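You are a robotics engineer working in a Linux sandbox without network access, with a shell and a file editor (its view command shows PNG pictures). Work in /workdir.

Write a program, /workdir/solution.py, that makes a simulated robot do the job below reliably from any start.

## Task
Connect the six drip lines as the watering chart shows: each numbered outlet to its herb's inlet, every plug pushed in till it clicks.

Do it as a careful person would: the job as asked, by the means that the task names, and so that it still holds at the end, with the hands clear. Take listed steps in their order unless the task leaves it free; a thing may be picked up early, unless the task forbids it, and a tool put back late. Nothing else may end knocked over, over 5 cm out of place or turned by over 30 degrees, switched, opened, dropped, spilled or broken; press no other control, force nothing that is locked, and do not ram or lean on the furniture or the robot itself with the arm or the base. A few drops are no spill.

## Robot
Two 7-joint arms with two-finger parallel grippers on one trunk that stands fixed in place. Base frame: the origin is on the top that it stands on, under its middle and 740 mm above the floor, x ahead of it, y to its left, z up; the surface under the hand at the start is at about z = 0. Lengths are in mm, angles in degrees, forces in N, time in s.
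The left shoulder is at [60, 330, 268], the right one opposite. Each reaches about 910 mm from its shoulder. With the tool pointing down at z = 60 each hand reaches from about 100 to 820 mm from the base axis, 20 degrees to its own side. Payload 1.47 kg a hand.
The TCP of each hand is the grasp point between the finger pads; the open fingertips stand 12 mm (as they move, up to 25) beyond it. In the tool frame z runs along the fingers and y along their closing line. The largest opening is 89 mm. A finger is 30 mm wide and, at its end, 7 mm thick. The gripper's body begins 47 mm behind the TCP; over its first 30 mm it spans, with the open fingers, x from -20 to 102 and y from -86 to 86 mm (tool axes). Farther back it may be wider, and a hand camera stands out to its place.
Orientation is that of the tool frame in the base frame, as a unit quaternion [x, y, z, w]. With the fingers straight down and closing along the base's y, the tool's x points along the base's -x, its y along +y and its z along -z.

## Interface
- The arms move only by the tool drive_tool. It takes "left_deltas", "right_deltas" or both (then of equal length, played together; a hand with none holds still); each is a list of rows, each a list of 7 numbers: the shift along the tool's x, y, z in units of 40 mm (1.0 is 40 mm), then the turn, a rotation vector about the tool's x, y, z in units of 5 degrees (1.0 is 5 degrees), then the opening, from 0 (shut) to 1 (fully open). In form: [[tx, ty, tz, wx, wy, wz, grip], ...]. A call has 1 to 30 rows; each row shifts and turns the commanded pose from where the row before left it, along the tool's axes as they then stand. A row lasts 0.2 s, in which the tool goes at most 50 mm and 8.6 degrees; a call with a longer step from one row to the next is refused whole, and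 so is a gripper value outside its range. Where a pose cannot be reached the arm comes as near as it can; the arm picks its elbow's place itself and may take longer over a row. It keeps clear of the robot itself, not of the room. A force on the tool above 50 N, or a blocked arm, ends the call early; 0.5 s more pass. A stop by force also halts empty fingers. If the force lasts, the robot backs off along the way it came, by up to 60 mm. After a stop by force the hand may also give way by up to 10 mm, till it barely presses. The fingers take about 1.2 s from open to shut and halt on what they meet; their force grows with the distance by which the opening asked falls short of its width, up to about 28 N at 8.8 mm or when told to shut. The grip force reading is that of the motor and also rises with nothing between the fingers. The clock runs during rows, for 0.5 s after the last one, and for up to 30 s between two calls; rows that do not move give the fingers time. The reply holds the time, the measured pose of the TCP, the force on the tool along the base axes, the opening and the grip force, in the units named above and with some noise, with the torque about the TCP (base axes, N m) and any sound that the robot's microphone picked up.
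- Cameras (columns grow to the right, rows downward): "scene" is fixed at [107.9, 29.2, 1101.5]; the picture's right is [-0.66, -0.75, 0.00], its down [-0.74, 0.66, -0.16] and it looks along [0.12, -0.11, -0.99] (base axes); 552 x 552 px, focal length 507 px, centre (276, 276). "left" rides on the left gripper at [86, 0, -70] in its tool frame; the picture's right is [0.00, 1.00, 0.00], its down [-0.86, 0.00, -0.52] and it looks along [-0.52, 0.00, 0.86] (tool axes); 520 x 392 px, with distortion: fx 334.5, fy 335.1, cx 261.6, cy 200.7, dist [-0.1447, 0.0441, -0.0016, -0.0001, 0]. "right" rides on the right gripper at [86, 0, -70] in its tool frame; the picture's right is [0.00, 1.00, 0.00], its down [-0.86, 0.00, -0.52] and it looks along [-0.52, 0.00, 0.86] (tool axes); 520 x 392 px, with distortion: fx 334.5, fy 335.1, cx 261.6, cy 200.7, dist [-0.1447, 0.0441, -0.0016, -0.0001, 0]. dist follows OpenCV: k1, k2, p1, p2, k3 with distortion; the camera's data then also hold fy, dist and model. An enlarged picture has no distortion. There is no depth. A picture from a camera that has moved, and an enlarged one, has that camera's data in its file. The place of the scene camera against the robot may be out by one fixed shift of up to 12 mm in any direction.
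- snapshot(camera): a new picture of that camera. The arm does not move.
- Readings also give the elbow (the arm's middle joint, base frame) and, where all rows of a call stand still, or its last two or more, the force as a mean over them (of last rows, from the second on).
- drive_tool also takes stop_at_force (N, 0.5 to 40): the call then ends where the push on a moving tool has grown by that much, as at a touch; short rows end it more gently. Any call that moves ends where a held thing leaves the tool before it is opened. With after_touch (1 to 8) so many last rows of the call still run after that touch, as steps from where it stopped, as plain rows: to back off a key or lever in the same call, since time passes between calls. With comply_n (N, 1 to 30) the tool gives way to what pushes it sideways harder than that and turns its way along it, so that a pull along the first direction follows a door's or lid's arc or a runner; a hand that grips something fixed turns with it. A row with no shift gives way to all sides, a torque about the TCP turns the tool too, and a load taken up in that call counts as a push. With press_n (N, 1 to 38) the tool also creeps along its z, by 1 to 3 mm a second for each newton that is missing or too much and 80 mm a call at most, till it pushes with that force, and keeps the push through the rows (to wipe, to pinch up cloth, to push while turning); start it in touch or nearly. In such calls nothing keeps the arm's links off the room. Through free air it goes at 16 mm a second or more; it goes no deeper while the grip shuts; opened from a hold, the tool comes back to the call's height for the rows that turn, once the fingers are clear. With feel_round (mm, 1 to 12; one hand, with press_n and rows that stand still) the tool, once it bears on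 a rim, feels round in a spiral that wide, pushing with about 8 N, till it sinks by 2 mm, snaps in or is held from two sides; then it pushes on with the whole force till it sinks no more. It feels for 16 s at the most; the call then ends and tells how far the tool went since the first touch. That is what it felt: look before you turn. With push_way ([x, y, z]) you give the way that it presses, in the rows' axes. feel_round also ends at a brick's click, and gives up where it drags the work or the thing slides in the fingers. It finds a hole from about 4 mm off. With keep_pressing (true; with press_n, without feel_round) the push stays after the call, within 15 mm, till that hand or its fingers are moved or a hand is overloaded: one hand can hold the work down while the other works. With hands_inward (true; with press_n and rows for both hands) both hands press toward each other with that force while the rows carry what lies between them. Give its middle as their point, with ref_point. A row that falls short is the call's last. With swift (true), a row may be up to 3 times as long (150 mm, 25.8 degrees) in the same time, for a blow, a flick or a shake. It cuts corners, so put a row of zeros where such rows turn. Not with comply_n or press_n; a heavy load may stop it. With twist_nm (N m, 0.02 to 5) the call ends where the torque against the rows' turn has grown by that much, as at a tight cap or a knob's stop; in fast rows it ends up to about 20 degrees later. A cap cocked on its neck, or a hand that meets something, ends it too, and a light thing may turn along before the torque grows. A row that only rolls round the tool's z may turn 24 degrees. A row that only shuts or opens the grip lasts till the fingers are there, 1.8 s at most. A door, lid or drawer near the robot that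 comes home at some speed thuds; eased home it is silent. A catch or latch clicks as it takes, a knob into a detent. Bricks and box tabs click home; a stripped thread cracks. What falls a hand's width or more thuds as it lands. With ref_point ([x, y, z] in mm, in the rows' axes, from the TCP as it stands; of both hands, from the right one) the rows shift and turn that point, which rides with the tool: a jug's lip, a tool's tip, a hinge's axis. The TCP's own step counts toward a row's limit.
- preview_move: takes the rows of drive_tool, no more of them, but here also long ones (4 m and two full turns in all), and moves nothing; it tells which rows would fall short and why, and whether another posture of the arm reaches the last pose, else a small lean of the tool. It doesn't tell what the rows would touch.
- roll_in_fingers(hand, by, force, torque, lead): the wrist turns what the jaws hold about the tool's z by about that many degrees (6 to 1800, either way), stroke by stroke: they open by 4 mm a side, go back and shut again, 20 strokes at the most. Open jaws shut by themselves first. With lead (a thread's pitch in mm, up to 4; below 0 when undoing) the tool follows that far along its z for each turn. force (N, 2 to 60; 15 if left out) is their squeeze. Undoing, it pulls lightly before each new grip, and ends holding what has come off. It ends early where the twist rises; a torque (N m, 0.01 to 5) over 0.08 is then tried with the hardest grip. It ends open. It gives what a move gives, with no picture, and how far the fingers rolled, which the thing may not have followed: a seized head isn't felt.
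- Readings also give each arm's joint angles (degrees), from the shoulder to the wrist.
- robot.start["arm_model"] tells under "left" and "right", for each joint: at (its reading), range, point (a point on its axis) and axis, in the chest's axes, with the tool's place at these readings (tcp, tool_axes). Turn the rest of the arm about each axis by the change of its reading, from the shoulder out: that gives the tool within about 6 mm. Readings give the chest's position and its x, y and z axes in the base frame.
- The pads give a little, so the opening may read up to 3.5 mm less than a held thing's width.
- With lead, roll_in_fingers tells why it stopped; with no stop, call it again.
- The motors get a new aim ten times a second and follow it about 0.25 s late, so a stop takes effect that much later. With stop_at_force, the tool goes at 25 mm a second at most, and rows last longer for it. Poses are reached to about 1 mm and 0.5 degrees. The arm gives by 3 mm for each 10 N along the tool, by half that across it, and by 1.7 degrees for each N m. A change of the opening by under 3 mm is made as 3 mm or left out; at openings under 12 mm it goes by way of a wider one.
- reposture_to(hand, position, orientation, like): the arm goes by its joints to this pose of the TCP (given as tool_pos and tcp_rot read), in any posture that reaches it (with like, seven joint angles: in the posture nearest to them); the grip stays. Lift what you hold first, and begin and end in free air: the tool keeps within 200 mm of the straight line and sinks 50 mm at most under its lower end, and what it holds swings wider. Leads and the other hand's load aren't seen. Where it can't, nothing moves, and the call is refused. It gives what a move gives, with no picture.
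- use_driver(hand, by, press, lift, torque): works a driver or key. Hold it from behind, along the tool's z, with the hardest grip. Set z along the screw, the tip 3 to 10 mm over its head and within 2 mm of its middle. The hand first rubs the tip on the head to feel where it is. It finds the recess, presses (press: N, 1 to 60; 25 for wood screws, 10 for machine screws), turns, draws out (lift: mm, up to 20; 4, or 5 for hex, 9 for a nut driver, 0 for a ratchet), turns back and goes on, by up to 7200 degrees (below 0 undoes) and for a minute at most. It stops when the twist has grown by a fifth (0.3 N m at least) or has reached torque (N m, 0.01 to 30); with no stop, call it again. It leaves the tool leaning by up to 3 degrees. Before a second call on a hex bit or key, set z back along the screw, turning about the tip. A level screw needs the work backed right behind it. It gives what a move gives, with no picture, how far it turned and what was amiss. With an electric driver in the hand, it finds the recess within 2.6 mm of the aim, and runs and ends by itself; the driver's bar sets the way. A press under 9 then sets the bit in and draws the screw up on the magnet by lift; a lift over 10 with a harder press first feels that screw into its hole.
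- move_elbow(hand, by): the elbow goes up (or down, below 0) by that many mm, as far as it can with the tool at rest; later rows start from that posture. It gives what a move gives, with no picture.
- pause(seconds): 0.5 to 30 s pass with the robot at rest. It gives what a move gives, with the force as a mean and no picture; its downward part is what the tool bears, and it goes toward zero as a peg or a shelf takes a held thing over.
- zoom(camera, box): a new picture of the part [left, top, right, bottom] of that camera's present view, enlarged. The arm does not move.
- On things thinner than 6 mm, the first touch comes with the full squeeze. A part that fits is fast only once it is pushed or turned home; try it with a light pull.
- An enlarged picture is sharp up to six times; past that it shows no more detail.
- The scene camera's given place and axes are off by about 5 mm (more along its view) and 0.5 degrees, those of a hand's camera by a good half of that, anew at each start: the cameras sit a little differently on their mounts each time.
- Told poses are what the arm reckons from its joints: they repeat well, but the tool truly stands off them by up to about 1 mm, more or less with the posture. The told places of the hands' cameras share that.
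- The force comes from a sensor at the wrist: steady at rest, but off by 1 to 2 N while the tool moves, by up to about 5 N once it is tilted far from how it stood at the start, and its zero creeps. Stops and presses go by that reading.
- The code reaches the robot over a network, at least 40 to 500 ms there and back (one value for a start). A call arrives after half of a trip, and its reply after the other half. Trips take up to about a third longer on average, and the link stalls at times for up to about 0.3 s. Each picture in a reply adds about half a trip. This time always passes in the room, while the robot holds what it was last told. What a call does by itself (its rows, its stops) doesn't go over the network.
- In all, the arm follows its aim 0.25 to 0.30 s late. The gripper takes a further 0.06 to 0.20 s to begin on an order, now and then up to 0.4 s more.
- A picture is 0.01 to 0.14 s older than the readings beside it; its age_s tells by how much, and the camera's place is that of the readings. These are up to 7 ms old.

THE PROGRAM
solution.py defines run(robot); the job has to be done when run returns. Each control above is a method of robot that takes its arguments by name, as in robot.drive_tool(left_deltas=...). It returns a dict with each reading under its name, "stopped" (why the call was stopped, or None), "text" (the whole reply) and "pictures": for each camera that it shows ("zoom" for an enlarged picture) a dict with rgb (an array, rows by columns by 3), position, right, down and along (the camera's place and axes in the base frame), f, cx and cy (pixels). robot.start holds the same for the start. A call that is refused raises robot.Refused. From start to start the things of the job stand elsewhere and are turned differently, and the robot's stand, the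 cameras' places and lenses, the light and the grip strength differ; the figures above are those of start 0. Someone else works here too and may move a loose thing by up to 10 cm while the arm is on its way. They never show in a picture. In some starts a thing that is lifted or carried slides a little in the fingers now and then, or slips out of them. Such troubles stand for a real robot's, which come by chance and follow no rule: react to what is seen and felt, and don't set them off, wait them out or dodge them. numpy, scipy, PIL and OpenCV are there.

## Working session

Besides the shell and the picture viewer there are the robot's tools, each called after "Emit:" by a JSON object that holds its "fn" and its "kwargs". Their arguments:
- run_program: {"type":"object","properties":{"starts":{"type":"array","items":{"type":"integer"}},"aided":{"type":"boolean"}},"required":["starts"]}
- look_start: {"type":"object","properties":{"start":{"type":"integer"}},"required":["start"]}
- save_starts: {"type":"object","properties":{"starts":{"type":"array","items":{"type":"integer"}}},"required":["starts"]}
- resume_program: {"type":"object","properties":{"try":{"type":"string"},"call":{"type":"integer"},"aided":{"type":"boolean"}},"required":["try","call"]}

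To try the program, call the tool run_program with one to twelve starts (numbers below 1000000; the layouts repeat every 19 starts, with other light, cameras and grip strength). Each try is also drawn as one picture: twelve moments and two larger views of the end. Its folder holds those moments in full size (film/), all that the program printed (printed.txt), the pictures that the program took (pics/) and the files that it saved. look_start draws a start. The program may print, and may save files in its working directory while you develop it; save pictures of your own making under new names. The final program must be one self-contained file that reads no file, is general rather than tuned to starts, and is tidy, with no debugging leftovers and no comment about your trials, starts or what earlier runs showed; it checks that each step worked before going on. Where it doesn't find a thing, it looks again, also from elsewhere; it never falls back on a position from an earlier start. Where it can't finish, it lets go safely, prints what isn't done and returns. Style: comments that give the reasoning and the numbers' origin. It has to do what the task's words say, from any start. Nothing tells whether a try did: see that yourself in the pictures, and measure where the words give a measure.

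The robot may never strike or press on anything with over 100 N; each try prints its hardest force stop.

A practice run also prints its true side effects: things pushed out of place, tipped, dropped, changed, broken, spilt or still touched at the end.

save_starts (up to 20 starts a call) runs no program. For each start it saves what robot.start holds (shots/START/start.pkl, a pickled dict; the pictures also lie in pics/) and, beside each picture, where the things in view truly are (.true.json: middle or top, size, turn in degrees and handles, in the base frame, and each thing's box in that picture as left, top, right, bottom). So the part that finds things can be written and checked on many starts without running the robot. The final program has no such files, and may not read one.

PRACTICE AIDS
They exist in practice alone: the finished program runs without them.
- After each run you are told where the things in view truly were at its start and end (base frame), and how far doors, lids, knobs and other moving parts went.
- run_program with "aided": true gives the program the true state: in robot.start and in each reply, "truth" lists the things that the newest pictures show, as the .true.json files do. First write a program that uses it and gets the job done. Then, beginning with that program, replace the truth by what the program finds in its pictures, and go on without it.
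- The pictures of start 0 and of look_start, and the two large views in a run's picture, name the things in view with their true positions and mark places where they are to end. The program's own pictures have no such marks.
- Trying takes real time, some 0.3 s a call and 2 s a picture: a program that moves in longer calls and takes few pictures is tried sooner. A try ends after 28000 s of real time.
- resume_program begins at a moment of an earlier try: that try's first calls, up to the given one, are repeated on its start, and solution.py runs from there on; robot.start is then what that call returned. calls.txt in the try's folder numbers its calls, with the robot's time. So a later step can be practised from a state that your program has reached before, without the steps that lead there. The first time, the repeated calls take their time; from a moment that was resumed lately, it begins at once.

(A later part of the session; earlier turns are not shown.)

Emit:
{"fn": "run_program", "kwargs": {"starts": [151,152,153,154,155,156,157,159,160,164,167,168], "aided": true}}

```text
start 151: the program ran to its end; ended at 1098 s after 580 calls; force stops 0; side effects: none; picture: runs/043_start151/film.png
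truly, at the start (base frame, mm): red drip line middle [205.0, -195.0, 5.0]; red plug middle [205.0, 112.0, 9.0], turned -113.0 degrees; red plug middle [205.0, -502.0, 9.0], turned -46.0 degrees; blue drip line middle [246.0, -117.0, 5.0]; blue plug middle [252.0, 190.0, 9.0], turned -124.0 degrees; blue plug middle [240.0, -424.0, 9.0], turned -95.0 degrees; yellow drip line middle [266.0, -208.0, 5.0]; yellow plug middle [262.0, 98.0, 9.0], turned -43.0 degrees; yellow plug middle [276.0, -515.0, 9.0], turned -104.0 degrees; green drip line middle [311.0, -122.0, 5.0]; green plug middle [326.0, 184.0, 9.0], turned -73.0 degrees; green plug middle [295.0, -429.0, 9.0], turned -66.0 degrees; orange drip line middle [346.0, -206.0, 5.0]; orange plug middle [340.0, 101.0, 9.0], turned -22.0 degrees; orange plug middle [355.0, -513.0, 9.0], turned -94.0 degrees; white drip line middle [373.0, -127.0, 5.0]
truly, at the end (base frame, mm): red drip line middle [277.0, 50.0, 20.0]; red plug middle [428.0, 130.0, 42.0], turned -57.0 degrees; red plug middle [428.0, -70.0, 42.0], turned 138.0 degrees; blue drip line middle [339.0, -262.0, 34.0]; blue plug middle [428.0, -250.0, 42.0], turned 108.0 degrees; blue plug middle [428.0, -450.0, 42.0], turned -91.0 degrees; yellow drip line middle [338.0, -14.0, 29.0]; yellow plug middle [428.0, 230.0, 42.0], turned -88.0 degrees; yellow plug middle [428.0, -142.0, 42.0], turned -1.0 degrees; green drip line middle [336.0, -308.0, 26.0]; green plug middle [428.0, -178.0, 42.0], turned -33.0 degrees; green plug middle [428.0, -549.0, 42.0], turned -92.0 degrees; orange drip line middle [353.0, -140.0, 19.0]; orange plug middle [428.0, 30.0, 42.0], turned 144.0 degrees; orange plug middle [428.0, -214.0, 42.0], turned -89.0 degrees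; white drip line middle [306.0, -192.0, 28.0]

start 152: the program ran to its end; ended at 1280 s after 731 calls; force stops 0; side effects: none; picture: runs/043_start152/film.png
truly, at the start (base frame, mm): red drip line middle [236.0, -199.0, 5.0]; red plug middle [254.0, 107.0, 9.0], turned -3.0 degrees; red plug middle [223.0, -506.0, 9.0], turned -117.0 degrees; blue drip line middle [207.0, -108.0, 5.0]; blue plug middle [212.0, 199.0, 9.0], turned -57.0 degrees; blue plug middle [213.0, -414.0, 9.0], turned -117.0 degrees; yellow drip line middle [277.0, -196.0, 7.0]; yellow plug middle [271.0, 110.0, 9.0], turned 2.0 degrees; yellow plug middle [278.0, -503.0, 9.0], turned -177.0 degrees; green drip line middle [282.0, -135.0, 8.0]; green plug middle [288.0, 172.0, 9.0], turned -1.0 degrees; green plug middle [236.0, -437.0, 9.0], turned 169.0 degrees; orange drip line middle [335.0, -197.0, 5.0]; orange plug middle [328.0, 110.0, 9.0], turned -69.0 degrees; orange plug middle [342.0, -504.0, 9.0], turned -93.0 degrees; white drip line middle [348.0, -113.0, 5.0]
truly, at the end (base frame, mm): red drip line middle [297.0, -24.0, 20.0]; red plug middle [428.0, 130.0, 42.0], turned 90.0 degrees; red plug middle [428.0, -70.0, 42.0], turned 159.0 degrees; blue drip line middle [314.0, -273.0, 22.0]; blue plug middle [428.0, -250.0, 42.0], turned 125.0 degrees; blue plug middle [428.0, -449.0, 42.0], turned 89.0 degrees; yellow drip line middle [318.0, 5.0, 22.0]; yellow plug middle [428.0, 229.0, 42.0], turned -89.0 degrees; yellow plug middle [428.0, -142.0, 42.0], turned -90.0 degrees; green drip line middle [374.0, -303.0, 25.0]; green plug middle [428.0, -178.0, 42.0], turned -90.0 degrees; green plug middle [428.0, -550.0, 41.0], turned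 89.0 degrees; orange drip line middle [339.0, -155.0, 21.0]; orange plug middle [428.0, 30.0, 42.0], turned -90.0 degrees; orange plug middle [428.0, -214.0, 41.0], turned 163.0 degrees; white drip line middle [345.0, -216.0, 22.0]

start 153: the program ran to its end; ended at 1173 s after 689 calls; force stops 0; side effects: none; picture: runs/043_start153/film.png
truly, at the start (base frame, mm): red drip line middle [224.0, -111.0, 5.0]; red plug middle [213.0, 195.0, 9.0], turned -105.0 degrees; red plug middle [236.0, -418.0, 9.0], turned -56.0 degrees; blue drip line middle [224.0, -26.0, 6.0]; blue plug middle [237.0, 281.0, 9.0], turned -126.0 degrees; blue plug middle [217.0, -332.0, 9.0], turned -143.0 degrees; yellow drip line middle [267.0, -101.0, 5.0]; yellow plug middle [265.0, 206.0, 9.0], turned -41.0 degrees; yellow plug middle [270.0, -408.0, 9.0], turned -125.0 degrees; green drip line middle [303.0, -13.0, 5.0]; green plug middle [307.0, 293.0, 9.0], turned -55.0 degrees; green plug middle [255.0, -313.0, 9.0], turned -112.0 degrees; orange drip line middle [324.0, -109.0, 5.0]; orange plug middle [328.0, 198.0, 9.0], turned -42.0 degrees; orange plug middle [317.0, -416.0, 9.0], turned -97.0 degrees; white drip line middle [370.0, -26.0, 5.0]
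truly, at the end (base frame, mm): red drip line middle [286.0, 103.0, 21.0]; red plug middle [428.0, 230.0, 42.0], turned 90.0 degrees; red plug middle [428.0, 30.0, 42.0], turned 21.0 degrees; blue drip line middle [296.0, -210.0, 22.0]; blue plug middle [428.0, -150.0, 42.0], turned 170.0 degrees; blue plug middle [428.0, -350.0, 42.0], turned 114.0 degrees; yellow drip line middle [317.0, 115.0, 18.0]; yellow plug middle [428.0, 330.0, 42.0], turned 90.0 degrees; yellow plug middle [428.0, -42.0, 42.0], turned 34.0 degrees; green drip line middle [327.0, -222.0, 18.0]; green plug middle [428.0, -78.0, 42.0], turned -71.0 degrees; green plug middle [428.0, -450.0, 42.0], turned -88.0 degrees; orange drip line middle [338.0, -54.0, 25.0]; orange plug middle [428.0, 130.0, 42.0], turned -90.0 degrees; orange plug middle [428.0, -114.0, 41.0], turned 96.0 degrees; white drip line middle [349.0, -92.0, 16.0]

start 154: the program ran to its end; ended at 1597 s after 816 calls; force stops 0; side effects: none; picture: runs/043_start154/film.png
truly, at the start (base frame, mm): red drip line middle [205.0, -13.0, 5.0]; red plug middle [207.0, 294.0, 9.0], turned -98.0 degrees; red plug middle [203.0, -320.0, 9.0], turned -46.0 degrees; blue drip line middle [221.0, 69.0, 5.0]; blue plug middle [221.0, 376.0, 9.0], turned -133.0 degrees; blue plug middle [221.0, -238.0, 9.0], turned -97.0 degrees; yellow drip line middle [264.0, 0.0, 5.0]; yellow plug middle [265.0, 307.0, 9.0], turned -41.0 degrees; yellow plug middle [264.0, -307.0, 9.0], turned -113.0 degrees; green drip line middle [299.0, 55.0, 5.0]; green plug middle [297.0, 362.0, 9.0], turned -73.0 degrees; green plug middle [301.0, -252.0, 9.0], turned 89.0 degrees; orange drip line middle [346.0, -7.0,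 6.0]; orange plug middle [334.0, 299.0, 9.0], turned -22.0 degrees; orange plug middle [369.0, -313.0, 9.0], turned -143.0 degrees; white drip line middle [344.0, 91.0, 6.0]
truly, at the end (base frame, mm): red drip line middle [275.0, 241.0, 20.0]; red plug middle [428.0, 330.0, 42.0], turned 38.0 degrees; red plug middle [428.0, 130.0, 42.0], turned -67.0 degrees; blue drip line middle [289.0, -115.0, 20.0]; blue plug middle [428.0, -50.0, 42.0], turned 76.0 degrees; blue plug middle [428.0, -250.0, 41.0], turned 174.0 degrees; yellow drip line middle [319.0, 206.0, 23.0]; yellow plug middle [428.0, 429.0, 42.0], turned -89.0 degrees; yellow plug middle [428.0, 58.0, 42.0], turned -89.0 degrees; green drip line middle [376.0, -98.0, 34.0]; green plug middle [428.0, 22.0, 42.0], turned 87.0 degrees; green plug middle [428.0, -349.0, 42.0], turned -95.0 degrees; orange drip line middle [355.0, 104.0, 29.0]; orange plug middle [428.0, 230.0, 42.0], turned 73.0 degrees; orange plug middle [428.0, -14.0, 42.0], turned 91.0 degrees; white drip line middle [366.0, -14.0, 18.0]

start 155: the program ran to its end; ended at 1076 s after 614 calls; force stops 0; side effects: none; picture: runs/043_start155/film.png
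truly, at the start (base frame, mm): red drip line middle [205.0, -195.0, 5.0]; red plug middle [205.0, 112.0, 9.0], turned -103.0 degrees; red plug middle [205.0, -502.0, 9.0], turned -2.0 degrees; blue drip line middle [239.0, -109.0, 5.0]; blue plug middle [245.0, 198.0, 9.0], turned -142.0 degrees; blue plug middle [207.0, -412.0, 14.0], turned 34.0 degrees; yellow drip line middle [253.0, -208.0, 5.0]; yellow plug middle [265.0, 99.0, 9.0], turned -43.0 degrees; yellow plug middle [240.0, -515.0, 9.0], turned -98.0 degrees; green drip line middle [308.0, -129.0, 5.0]; green plug middle [321.0, 178.0, 9.0], turned -69.0 degrees; green plug middle [295.0, -436.0, 9.0], turned -76.0 degrees; orange drip line middle [333.0, -202.0, 5.0]; orange plug middle [343.0, 104.0, 9.0], turned -40.0 degrees; orange plug middle [340.0, -509.0, 9.0], turned -112.0 degrees; white drip line middle [363.0, -123.0, 5.0]
truly, at the end (base frame, mm): red drip line middle [276.0, 19.0, 16.0]; red plug middle [428.0, 130.0, 42.0], turned -6.0 degrees; red plug middle [428.0, -70.0, 42.0], turned 123.0 degrees; blue drip line middle [317.0, -285.0, 24.0]; blue plug middle [428.0, -250.0, 42.0], turned 144.0 degrees; blue plug middle [428.0, -450.0, 42.0], turned -156.0 degrees; yellow drip line middle [327.0, -5.0, 25.0]; yellow plug middle [428.0, 229.0, 42.0], turned -87.0 degrees; yellow plug middle [428.0, -142.0, 42.0], turned -6.0 degrees; green drip line middle [337.0, -310.0, 20.0]; green plug middle [428.0, -178.0, 42.0], turned 23.0 degrees; green plug middle [428.0, -549.0, 42.0], turned -94.0 degrees; orange drip line middle [342.0, -131.0, 20.0]; orange plug middle [428.0, 30.0, 42.0], turned -91.0 degrees; orange plug middle [428.0, -214.0, 42.0], turned 173.0 degrees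; white drip line middle [311.0, -184.0, 21.0]

start 156: the program ran to its end; ended at 1176 s after 713 calls; force stops 0; side effects: none; picture: runs/043_start156/film.png
truly, at the start (base frame, mm): red drip line middle [216.0, -59.0, 5.0]; red plug middle [205.0, 247.0, 9.0], turned -96.0 degrees; red plug middle [227.0, -366.0, 9.0], turned -44.0 degrees; blue drip line middle [231.0, 23.0, 5.0]; blue plug middle [223.0, 330.0, 9.0], turned -132.0 degrees; blue plug middle [239.0, -284.0, 9.0], turned -96.0 degrees; yellow drip line middle [268.0, -1.0, 5.0]; yellow plug middle [265.0, 306.0, 9.0], turned -40.0 degrees; yellow plug middle [271.0, -309.0, 9.0], turned -113.0 degrees; green drip line middle [304.0, 25.0, 5.0]; green plug middle [304.0, 332.0, 9.0], turned -70.0 degrees; green plug middle [304.0, -282.0, 9.0], turned -65.0 degrees; orange drip line middle [328.0, -39.0, 5.0]; orange plug middle [325.0, 268.0, 9.0], turned -40.0 degrees; orange plug middle [331.0, -346.0, 9.0], turned -113.0 degrees; white drip line middle [367.0, -1.0, 5.0]
truly, at the end (base frame, mm): red drip line middle [299.0, 184.0, 23.0]; red plug middle [428.0, 380.0, 43.0], turned 93.0 degrees; red plug middle [428.0, 8.0, 42.0], turned 77.0 degrees; blue drip line middle [290.0, 144.0, 21.0]; blue plug middle [428.0, 280.0, 42.0], turned -90.0 degrees; blue plug middle [428.0, 80.0, 42.0], turned 92.0 degrees; yellow drip line middle [330.0, -123.0, 24.0]; yellow plug middle [428.0, -100.0, 42.0], turned 125.0 degrees; yellow plug middle [428.0, -300.0, 42.0], turned 90.0 degrees; green drip line middle [321.0, -172.0, 24.0]; green plug middle [428.0, -28.0, 42.0], turned 43.0 degrees; green plug middle [428.0, -400.0, 42.0], turned -89.0 degrees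; orange drip line middle [318.0, -4.0, 18.0]; orange plug middle [428.0, 180.0, 42.0], turned -42.0 degrees; orange plug middle [428.0, -64.0, 42.0], turned -145.0 degrees; white drip line middle [353.0, -75.0, 16.0]

start 157: the program ran to its end; ended at 1303 s after 734 calls; force stops 0; side effects: none; picture: runs/043_start157/film.png
truly, at the start (base frame, mm): red drip line middle [217.0, -195.0, 5.0]; red plug middle [217.0, 112.0, 9.0], turned -110.0 degrees; blue drip line middle [240.0, -123.0, 5.0]; blue plug middle [238.0, 184.0, 9.0], turned -125.0 degrees; blue plug middle [243.0, -430.0, 9.0], turned -108.0 degrees; yellow drip line middle [256.0, -190.0, 5.0]; yellow plug middle [260.0, 117.0, 9.0], turned -38.0 degrees; yellow plug middle [252.0, -497.0, 9.0], turned -112.0 degrees; green drip line middle [298.0, -182.0, 5.0]; green plug middle [301.0, 125.0, 9.0], turned -81.0 degrees; green plug middle [294.0, -489.0, 9.0], turned -74.0 degrees; orange drip line middle [338.0, -194.0, 5.0]; orange plug middle [341.0, 113.0, 9.0], turned 63.0 degrees; orange plug middle [343.0, -501.0, 9.0], turned 94.0 degrees; white drip line middle [363.0, -126.0, 5.0]; white plug middle [362.0, 181.0, 9.0], turned -79.0 degrees
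truly, at the end (base frame, mm): red drip line middle [299.0, -353.0, 19.0]; red plug middle [428.0, -178.0, 42.0], turned 10.0 degrees; red plug middle [428.0, -550.0, 42.0], turned -109.0 degrees; blue drip line middle [296.0, -305.0, 27.0]; blue plug middle [428.0, -250.0, 43.0], turned 161.0 degrees; blue plug middle [428.0, -450.0, 42.0], turned 90.0 degrees; yellow drip line middle [279.0, 16.0, 37.0]; yellow plug middle [428.0, 130.0, 42.0], turned -90.0 degrees; yellow plug middle [428.0, -70.0, 42.0], turned 171.0 degrees; green drip line middle [306.0, 22.0, 20.0]; green plug middle [427.0, 230.0, 42.0], turned -92.0 degrees; green plug middle [428.0, -142.0, 42.0], turned -172.0 degrees; orange drip line middle [321.0, -122.0, 19.0]; orange plug middle [428.0, 30.0, 42.0], turned -90.0 degrees; orange plug middle [428.0, -214.0, 42.0], turned 129.0 degrees; white drip line middle [352.0, -197.0, 20.0]

start 159: the program ran to its end; ended at 1175 s after 714 calls; force stops 0; side effects: none; picture: runs/043_start159/film.png
truly, at the start (base frame, mm): red drip line middle [205.0, 20.0, 5.0]; red plug middle [203.0, 327.0, 9.0], turned -98.0 degrees; red plug middle [206.0, -287.0, 9.0], turned -46.0 degrees; blue drip line middle [219.0, 92.0, 5.0]; blue plug middle [215.0, 399.0, 9.0], turned -133.0 degrees; blue plug middle [222.0, -215.0, 9.0], turned -97.0 degrees; yellow drip line middle [260.0, 4.0, 5.0]; yellow plug middle [260.0, 311.0, 9.0], turned -41.0 degrees; yellow plug middle [260.0, -303.0, 9.0], turned -110.0 degrees; green drip line middle [278.0, 87.0, 5.0]; green plug middle [272.0, 394.0, 9.0], turned -75.0 degrees; green plug middle [285.0, -220.0, 9.0], turned -77.0 degrees; orange drip line middle [336.0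, -6.0, 8.0]; orange plug middle [329.0, 299.0, 10.0], turned 5.0 degrees; orange plug middle [350.0, -312.0, 9.0], turned -168.0 degrees; white drip line middle [339.0, 53.0, 5.0]
truly, at the end (base frame, mm): red drip line middle [275.0, 217.0, 19.0]; red plug middle [428.0, 330.0, 42.0], turned 76.0 degrees; blue drip line middle [311.0, -80.0, 22.0]; blue plug middle [428.0, -50.0, 42.0], turned 76.0 degrees; blue plug middle [428.0, -250.0, 42.0], turned 163.0 degrees; yellow drip line middle [330.0, 193.0, 19.0]; yellow plug middle [428.0, 429.0, 42.0], turned -86.0 degrees; green drip line middle [341.0, -110.0, 23.0]; green plug middle [428.0, 22.0, 42.0], turned -91.0 degrees; green plug middle [428.0, -349.0, 42.0], turned 88.0 degrees; orange plug middle [428.0, -14.0, 42.0], turned -90.0 degrees; white drip line middle [347.0, -9.0, 21.0]; white plug middle [428.0, -150.0, 42.0], turned -77.0 degrees

start 160: the program ran to its end; ended at 1235 s after 690 calls; force stops 0; side effects: none; picture: runs/043_start160/film.png
truly, at the start (base frame, mm): red drip line middle [213.0, -107.0, 5.0]; red plug middle [206.0, 200.0, 9.0], turned -104.0 degrees; red plug middle [219.0, -414.0, 9.0], turned -44.0 degrees; blue drip line middle [243.0, -25.0, 5.0]; blue plug middle [240.0, 282.0, 9.0], turned -136.0 degrees; blue plug middle [246.0, -333.0, 9.0], turned -100.0 degrees; yellow drip line middle [276.0, -93.0, 5.0]; yellow plug middle [278.0, 215.0, 9.0], turned -44.0 degrees; yellow plug middle [273.0, -400.0, 9.0], turned -112.0 degrees; green drip line middle [318.0, -14.0, 5.0]; green plug middle [319.0, 293.0, 9.0], turned -77.0 degrees; green plug middle [317.0, -321.0, 9.0], turned -78.0 degrees; orange drip line middle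 [332.0, -85.0, 5.0]; orange plug middle [334.0, 222.0, 9.0], turned -41.0 degrees; orange plug middle [330.0, -392.0, 9.0], turned -110.0 degrees; white drip line middle [370.0, -25.0, 5.0]
truly, at the end (base frame, mm): red drip line middle [282.0, 154.0, 19.0]; red plug middle [428.0, 230.0, 42.0], turned 89.0 degrees; red plug middle [428.0, 30.0, 42.0], turned -29.0 degrees; blue drip line middle [308.0, -196.0, 24.0]; blue plug middle [428.0, -150.0, 42.0], turned 128.0 degrees; blue plug middle [428.0, -350.0, 42.0], turned -90.0 degrees; yellow drip line middle [346.0, 86.0, 22.0]; yellow plug middle [428.0, 329.0, 42.0], turned -88.0 degrees; yellow plug middle [428.0, -42.0, 42.0], turned -74.0 degrees; green drip line middle [303.0, -248.0, 17.0]; green plug middle [428.0, -78.0, 42.0], turned 8.0 degrees; green plug middle [428.0, -450.0, 42.0], turned 144.0 degrees; orange drip line middle [341.0, -68.0, 18.0]; orange plug middle [428.0, 130.0, 42.0], turned -89.0 degrees; orange plug middle [428.0, -114.0, 42.0], turned -114.0 degrees; white drip line middle [348.0, -121.0, 20.0]

start 164: the program ran to its end; ended at 1339 s after 757 calls; force stops 0; side effects: none; picture: runs/043_start164/film.png
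truly, at the start (base frame, mm): red drip line middle [217.0, -108.0, 5.0]; red plug middle [197.0, 198.0, 9.0], turned -105.0 degrees; red plug middle [232.0, -415.0, 9.0], turned -32.0 degrees; blue drip line middle [239.0, -3.0, 7.0]; blue plug middle [210.0, 300.0, 9.0], turned -123.0 degrees; blue plug middle [347.0, -280.0, 9.0], turned -50.0 degrees; yellow drip line middle [261.0, -69.0, 5.0]; yellow plug middle [251.0, 238.0, 9.0], turned -43.0 degrees; yellow plug middle [271.0, -376.0, 9.0], turned -103.0 degrees; green drip line middle [299.0, -23.0, 5.0]; green plug middle [295.0, 284.0, 9.0], turned -72.0 degrees; green plug middle [295.0, -330.0, 9.0], turned -74.0 degrees; orange drip line middle [323.0, -102.0, 5.0]; orange plug middle [342.0, 205.0, 9.0], turned -50.0 degrees; orange plug middle [304.0, -408.0, 9.0], turned -93.0 degrees; white drip line middle [367.0, -25.0, 5.0]
truly, at the end (base frame, mm): red drip line middle [276.0, -266.0, 19.0]; red plug middle [428.0, -150.0, 42.0], turned -13.0 degrees; red plug middle [428.0, -350.0, 42.0], turned -117.0 degrees; blue drip line middle [358.0, 61.0, 36.0]; blue plug middle [427.0, 230.0, 42.0], turned 90.0 degrees; blue plug middle [428.0, 30.0, 43.0], turned 83.0 degrees; yellow drip line middle [351.0, -204.0, 28.0]; yellow plug middle [428.0, -78.0, 42.0], turned 142.0 degrees; yellow plug middle [428.0, -449.0, 42.0], turned -164.0 degrees; green drip line middle [345.0, 8.0, 20.0]; green plug middle [428.0, 130.0, 43.0], turned 92.0 degrees; green plug middle [428.0, -114.0, 42.0], turned 75.0 degrees; orange drip line middle [356.0, 91.0, 21.0]; orange plug middle [428.0, 330.0, 42.0], turned 92.0 degrees; orange plug middle [428.0, -42.0, 42.0], turned 118.0 degrees; white drip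 line middle [358.0, -127.0, 14.0]

start 167: the program ran to its end; ended at 1111 s after 669 calls; force stops 0; side effects: none; picture: runs/043_start167/film.png
truly, at the start (base frame, mm): red drip line middle [205.0, 24.0, 5.0]; red plug middle [204.0, 331.0, 9.0], turned -107.0 degrees; red plug middle [205.0, -284.0, 9.0], turned 87.0 degrees; blue drip line middle [238.0, 75.0, 5.0]; blue plug middle [238.0, -232.0, 9.0], turned -38.0 degrees; yellow drip line middle [279.0, -12.0, 5.0]; yellow plug middle [270.0, 294.0, 9.0], turned -43.0 degrees; yellow plug middle [300.0, -318.0, 9.0], turned -75.0 degrees; green drip line middle [291.0, 51.0, 7.0]; green plug middle [298.0, 355.0, 9.0], turned -69.0 degrees; green plug middle [206.0, -234.0, 17.0], turned 116.0 degrees; orange drip line middle [347.0, -5.0, 5.0]; orange plug middle [334.0, 302.0, 9.0], turned 67.0 degrees; orange plug middle [362.0, -312.0, 9.0], turned -90.0 degrees; white drip line middle [359.0, 67.0, 7.0]; white plug middle [366.0, 374.0, 9.0], turned -143.0 degrees
truly, at the end (base frame, mm): red drip line middle [276.0, 212.0, 19.0]; red plug middle [428.0, 330.0, 42.0], turned -23.0 degrees; red plug middle [428.0, 130.0, 42.0], turned -139.0 degrees; blue drip line middle [285.0, -133.0, 21.0]; blue plug middle [428.0, -50.0, 42.0], turned 86.0 degrees; blue plug middle [428.0, -250.0, 42.0], turned -149.0 degrees; yellow drip line middle [352.0, 178.0, 33.0]; yellow plug middle [428.0, 429.0, 42.0], turned 94.0 degrees; yellow plug middle [428.0, 58.0, 42.0], turned 60.0 degrees; green drip line middle [350.0, -102.0, 26.0]; green plug middle [428.0, 22.0, 42.0], turned 81.0 degrees; green plug middle [428.0, -349.0, 42.0], turned -93.0 degrees; orange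 drip line middle [314.0, 65.0, 24.0]; orange plug middle [428.0, 230.0, 42.0], turned -86.0 degrees; orange plug middle [428.0, -13.0, 42.0], turned -169.0 degrees; white drip line middle [344.0, -34.0, 22.0]

start 168: the program ran to its end; ended at 2704 s after 1546 calls; force stops 0; side effects: none; picture: runs/043_start168/film.png
truly, at the start (base frame, mm): red drip line middle [203.0, -107.0, 5.0]; red plug middle [201.0, 200.0, 9.0], turned -105.0 degrees; red plug middle [204.0, -414.0, 9.0], turned -52.0 degrees; blue drip line middle [228.0, -25.0, 5.0]; blue plug middle [221.0, 283.0, 9.0], turned -137.0 degrees; blue plug middle [235.0, -332.0, 9.0], turned -60.0 degrees; yellow drip line middle [279.0, -98.0, 5.0]; yellow plug middle [274.0, 208.0, 9.0], turned -42.0 degrees; yellow plug middle [308.0, -402.0, 9.0], turned -85.0 degrees; green drip line middle [279.0, -6.0, 7.0]; green plug middle [285.0, 298.0, 9.0], turned -29.0 degrees; green plug middle [192.0, -290.0, 9.0], turned -122.0 degrees; orange drip line middle [326.0, -99.0, 5.0]; orange plug middle [319.0, 208.0, 9.0], turned -60.0 degrees; orange plug middle [332.0, -406.0, 9.0], turned -102.0 degrees; white drip line middle [350.0, -22.0, 5.0]
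truly, at the end (base frame, mm): red drip line middle [301.0, 125.0, 22.0]; red plug middle [428.0, 330.0, 42.0], turned 90.0 degrees; red plug middle [428.0, -42.0, 43.0], turned 89.0 degrees; blue drip line middle [287.0, 114.0, 18.0]; blue plug middle [428.0, 230.0, 42.0], turned -89.0 degrees; blue plug middle [428.0, 30.0, 42.0], turned -134.0 degrees; yellow drip line middle [302.0, -40.0, 18.0]; yellow plug middle [428.0, 130.0, 42.0], turned 10.0 degrees; yellow plug middle [428.0, -114.0, 42.0], turned 94.0 degrees; green drip line middle [364.0, -262.0, 25.0]; green plug middle [428.0, -150.0, 42.0], turned -85.0 degrees; green plug middle [428.0, -350.0, 42.0], turned -89.0 degrees; orange drip line middle [359.0, -176.0, 19.0]; orange plug middle [428.0, -78.0, 42.0], turned 100.0 degrees; orange plug middle [299.0, -442.0, 10.0], turned 19.0 degrees; white drip line middle [329.0, -180.0, 18.0]
```

```bash
cd /workdir; cp -r src src_043; for d in runs/043_start*; do echo "== $d"; grep -E "Trying|Looking|Stopped|done|All six|Error|pop|touched|lodged|thud" $d/printed.txt | cut -c1-120; done
```

```text
== runs/043_start151
[580] All six lines are connected as the chart shows.
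== runs/043_start152
[411] Trying again: the right arm fell short.
[493] Trying again: the red plug has slipped out of the fingers.
[602] lodged? [-3.9  5.  -0.6]
[607] touched [ 5.2 -0.6  0.1] [-0.8 -0.3  0.5] True
[699] lodged? [-3.1  2.9 -0. ]
[704] touched [ 3.6 -0.5  0. ] [ 0.  -0.5 -0.1] True
[731] All six lines are connected as the chart shows.
== runs/043_start153
[689] All six lines are connected as the chart shows.
== runs/043_start154
[440] lodged? [-4.3  3.4  0. ]
[445] touched [ 4.5 -0.1  0.2] [ 1.3  0.2 -1.1] True
[552] Trying again: the fingers came down on a plug.
[581] Trying again: the left arm cannot take the red plug where it has to go.
[595] Trying again: the fingers fit nowhere round the red line.
[781] lodged? [-4.1  4.4  0.6]
[786] touched [ 3.1  0.1 -0.1] [ 1.7  0.2 -2. ] True
[816] All six lines are connected as the chart shows.
== runs/043_start155
[550] Trying again: the fingers find no room at the yellow plug.
[614] All six lines are connected as the chart shows.
== runs/043_start156
[282] lodged? [-2.   7.3  2. ]
[287] touched [3.1 0.3 0.3] [-0.7  0.4  0.1] True
[451] lodged? [-4.3  4.8  0.3]
[456] touched [ 4.1 -0.2 -0.1] [-1.1 -0.1  0.2] True
[600] Trying again: the left arm cannot take the red plug where it has to go.
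[626] Trying again: the left arm cannot take the red plug where it has to go.
[713] All six lines are connected as the chart shows.
== runs/043_start157
[270] Trying again: the fingers missed the yellow plug.
[280] Trying again: there is no free place on the mat.
[288] Trying again: the fingers fit nowhere round the yellow line.
[305] Trying again: the fingers missed the yellow plug.
[459] lodged? [-5.3  2.5  0.3]
[464] touched [ 3.2  0.2 -0.3] [-1.9 -0.9  0.5] True
[592] Trying again: the fingers find no room at the orange plug.
[734] All six lines are connected as the chart shows.
== runs/043_start159
[185] Trying again: the fingers find no room at the yellow plug.
[619] Trying again: the yellow plug sits badly in the fingers.
[714] All six lines are connected as the chart shows.
== runs/043_start160
[579] lodged? [-3.8  3.7 -0.6]
[584] touched [ 2.7  0.5 -0.6] [-0.4 -0.2 -0.6] True
[690] All six lines are connected as the chart shows.
== runs/043_start164
[358] lodged? [-5.3  3.5  0.5]
[363] touched [3.  0.9 0.1] [-0.9  0.3  0. ] True
[519] Trying again: the fingers fit nowhere round the orange line.
[557] Trying again: the left arm was held up.
[564] Trying again: the fingers fit nowhere round the orange line.
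[572] Trying again: the fingers fit nowhere round the orange line.
[640] Trying again: the fingers fit nowhere round the orange line.
[669] Trying again: the fingers fit nowhere round the orange line.
[757] All six lines are connected as the chart shows.
== runs/043_start167
[76] Trying again: the fingers missed the white plug.
[597] lodged? [-5.   4.  -0.4]
[602] touched [ 4.2  0.3 -0.1] [-0.8 -0.3  0.6] True
[669] All six lines are connected as the chart shows.
== runs/043_start168
[416] Trying again: the white plug lies too close to the boxes.
[648] Trying again: the right arm was held up.
[701] Trying again: the right arm was held up.
[765] Trying again: the right arm was held up.
[852] Trying again: the right arm was held up.
[920] Trying again: the right arm was held up.
[939] heard thud
[960] heard thud
[982] Trying again: the right arm was held up.
[1035] Trying again: the right arm was held up.
[1086] Trying again: the right arm was held up.
[1115] heard thud
[1168] Trying again: the right arm was held up.
[1237] heard thud
[1249] Trying again: the fingers fit nowhere round the orange line.
[1255] Trying again: the fingers fit nowhere round the orange line.
[1304] Trying again: the fingers fit nowhere round the orange line.
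[1401] Trying again: the right arm was held up.
[1527] Trying again: the right arm was held up.
[1537] Trying again: the orange plug is not where it was seen.
[1545] Trying again: the fingers fit nowhere round the orange line.
[1546] Not done: no plug is home in inlet 6 from the left.
```

```bash
cd /workdir && ls && ls runs | tail -15 && wc -l src/*.py && grep -E "STEP|Trying|Looking|Stopped|done|All six|Error|pop|touched|lodged|thud" runs/043_start168/printed.txt | cut -c1-220 | head -80
```

```text
chartdata.pkl
dev
pics
runs
shots
solution.py
solution_027.py
solution_040.py
src
src_016
src_017
src_019
src_021
src_026
src_027
src_030
src_039
src_043
start0
040_start150
041_start141
042_start141
043_start151
043_start152
043_start153
043_start154
043_start155
043_start156
043_start157
043_start159
043_start160
043_start164
043_start167
043_start168
   89 src/a_head.py
  100 src/b_geom.py
  267 src/c_motion.py
   58 src/d_fit.py
  208 src/e_rig.py
  240 src/f_plug.py
  358 src/g_work.py
  423 src/h_job.py
 1743 total
[41] STEP t=76 connect white [340. 286.   9.] ('outlet 2 from the left', 'left', False) 0 7.0
[77] STEP t=140 pull orange [ 330. -407.    9.] ('outlet 5 from the left', None, False) 0 7.0
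[93] STEP t=175 connect yellow [ 307. -403.    9.] ('outlet 5 from the left', 'right', False) 0 7.0
[129] STEP t=238 connect orange [309. 276.   9.] ('outlet 4 from the left', 'left', False) 0 7.0
[167] STEP t=305 connect green [284. 299.   9.] ('outlet 6 from the left', 'left', False) 0 7.0
[206] STEP t=377 pull green [ 109. -411.    9.] ('inlet 5 from the left', None, False) 0 7.0
[237] STEP t=442 connect red [ 234. -412.    9.] ('outlet 3 from the left', 'right', True) 0 7.0
[286] STEP t=529 connect blue [ 233. -332.    9.] ('outlet 1 from the left', 'right', True) 0 7.0
[335] STEP t=616 connect yellow [277. 204.   9.] ('inlet 3 from the left', 'left', False) 0 7.0
[370] STEP t=670 shift orange [ 350. -317.    9.] ('inlet 6 from the left', 'right', False) 90 12
[390] STEP t=707 shift orange [ 329. -417.    9.] ('inlet 6 from the left', 'right', False) 90 12
[413] STEP t=745 connect white [ 361. -397.    9.] ('inlet 4 from the left', 'right', False) 0 7.0
[416] Trying again: the white plug lies too close to the boxes.
[423] STEP t=763 shift white [ 362. -396.    9.] ('inlet 4 from the left', 'right', False) 90 12
[444] STEP t=802 connect white [ 307. -511.    9.] ('inlet 4 from the left', 'right', False) 0 7.0
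[480] STEP t=862 connect blue [217. 322.   9.] ('inlet 2 from the left', 'left', True) 0 7.0
[536] STEP t=959 connect green [ 194. -466.    9.] ('inlet 5 from the left', 'right', False) 0 7.0
[571] STEP t=1017 connect red [203. 217.   9.] ('inlet 1 from the left', 'left', False) 0 7.0
[608] STEP t=1075 shift orange [ 353. -422.    9.] ('inlet 6 from the left', 'right', False) 180 7.0
[630] STEP t=1119 connect orange [ 304. -420.    9.] ('inlet 6 from the left', 'right', False) 0 7.0
[648] Trying again: the right arm was held up.
[655] STEP t=1164 shift orange [ 304. -423.    9.] ('inlet 6 from the left', 'right', False) 180 7.0
[678] STEP t=1209 connect orange [ 300. -428.    9.] ('inlet 6 from the left', 'right', True) 0 7.0
[701] Trying again: the right arm was held up.
[715] STEP t=1270 shift orange [ 299. -428.    9.] ('inlet 6 from the left', 'right', True) 90 12
[749] STEP t=1326 connect orange [ 284. -423.    9.] ('inlet 6 from the left', 'right', False) 0 7.0
[765] Trying again: the right arm was held up.
[772] STEP t=1367 shift orange [ 283. -425.    9.] ('inlet 6 from the left', 'right', False) 180 7.0
[795] STEP t=1411 shift orange [ 286. -427.    9.] ('inlet 6 from the left', 'right', True) 90 12
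[829] STEP t=1468 connect orange [ 280. -422.    9.] ('inlet 6 from the left', 'right', True) 0 7.0
[852] Trying again: the right arm was held up.
[865] STEP t=1531 pull orange [ 277. -425.    9.] ('inlet 6 from the left', None, False) 0 7.0
[883] STEP t=1564 shift orange [ 283. -429.    9.] ('inlet 6 from the left', 'right', False) 0 7.0
[904] STEP t=1598 connect orange [ 291. -433.    9.] ('inlet 6 from the left', 'right', False) 0 7.0
[920] Trying again: the right arm was held up.
[927] STEP t=1639 pull orange [ 292. -436.    9.] ('inlet 6 from the left', None, False) 0 7.0
[939] heard thud
[945] STEP t=1672 shift orange [ 285. -432.    9.] ('inlet 6 from the left', 'right', False) -90 12
[960] heard thud
[966] STEP t=1709 connect orange [ 266. -425.    9.] ('inlet 6 from the left', 'right', False) 0 7.0
[982] Trying again: the right arm was held up.
[989] STEP t=1750 shift orange [ 266. -427.    9.] ('inlet 6 from the left', 'right', False) 0 7.0
[1012] STEP t=1788 connect orange [ 289. -436.    9.] ('inlet 6 from the left', 'right', True) 0 7.0
[1035] Trying again: the right arm was held up.
[1048] STEP t=1848 shift orange [ 288. -436.    9.] ('inlet 6 from the left', 'right', False) 180 7.0
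[1070] STEP t=1890 connect orange [ 289. -436.    9.] ('inlet 6 from the left', 'right', False) 0 7.0
[1086] Trying again: the right arm was held up.
[1093] STEP t=1930 shift orange [ 290. -437.    9.] ('inlet 6 from the left', 'right', True) 80 12
[1115] heard thud
[1127] STEP t=1987 pull orange [ 286. -435.    9.] ('inlet 6 from the left', None, False) 0 7.0
[1145] STEP t=2020 connect orange [ 284. -436.    9.] ('inlet 6 from the left', 'right', True) 0 7.0
[1168] Trying again: the right arm was held up.
[1181] STEP t=2081 shift orange [ 285. -438.    9.] ('inlet 6 from the left', 'right', True) 0 7.0
[1215] STEP t=2135 shift orange [ 289. -439.    9.] ('inlet 6 from the left', 'right', True) 90 12
[1237] heard thud
[1249] STEP t=2193 pull orange [414. -33.   9.] ('inlet 6 from the left', None, False) 0 7.0
[1249] Trying again: the fingers fit nowhere round the orange line.
[1255] STEP t=2199 pull orange [414. -33.   9.] ('inlet 6 from the left', None, False) 0 7.0
[1255] Trying again: the fingers fit nowhere round the orange line.
[1263] STEP t=2210 pull orange [395. -62.   9.] ('inlet 6 from the left', None, False) 0 7.0
[1283] STEP t=2250 shift orange [ 293. -438.    9.] ('inlet 6 from the left', 'right', False) 0 7.0
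[1304] STEP t=2283 pull orange [414. -33.   9.] ('inlet 6 from the left', None, False) 0 7.0
[1304] Trying again: the fingers fit nowhere round the orange line.
[1310] STEP t=2289 shift orange [ 289. -439.    9.] ('inlet 6 from the left', 'right', True) 100 12
[1343] STEP t=2345 shift orange [ 297. -441.    9.] ('inlet 6 from the left', 'right', True) 0 7.0
[1378] STEP t=2399 connect orange [ 296. -441.    9.] ('inlet 6 from the left', 'right', True) 0 7.0
[1401] Trying again: the right arm was held up.
[1415] STEP t=2461 pull orange [ 296. -443.    9.] ('inlet 6 from the left', None, False) 0 7.0
[1433] STEP t=2493 pull orange [395. -61.   9.] ('inlet 6 from the left', None, False) 0 7.0
[1450] STEP t=2525 shift orange [ 298. -443.    9.] ('inlet 6 from the left', 'right', False) 180 7.0
[1472] STEP t=2565 pull orange [394. -62.   9.] ('inlet 6 from the left', None, False) 0 7.0
[1490] STEP t=2601 shift orange [ 297. -443.    9.] ('inlet 6 from the left', 'right', False) -90 12
[1511] STEP t=2637 connect orange [ 298. -444.    9.] ('inlet 6 from the left', 'right', False) 0 7.0
[1527] Trying again: the right arm was held up.
[1534] STEP t=2678 shift orange [388. -60.   9.] ('inlet 6 from the left', 'right', False) -90 12
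[1537] Trying again: the orange plug is not where it was seen.
[1545] STEP t=2700 pull orange [410. -34.   9.] ('inlet 6 from the left', None, False) 0 7.0
[1545] Trying again: the fingers fit nowhere round the orange line.
[1546] Not done: no plug is home in inlet 6 from the left.
```

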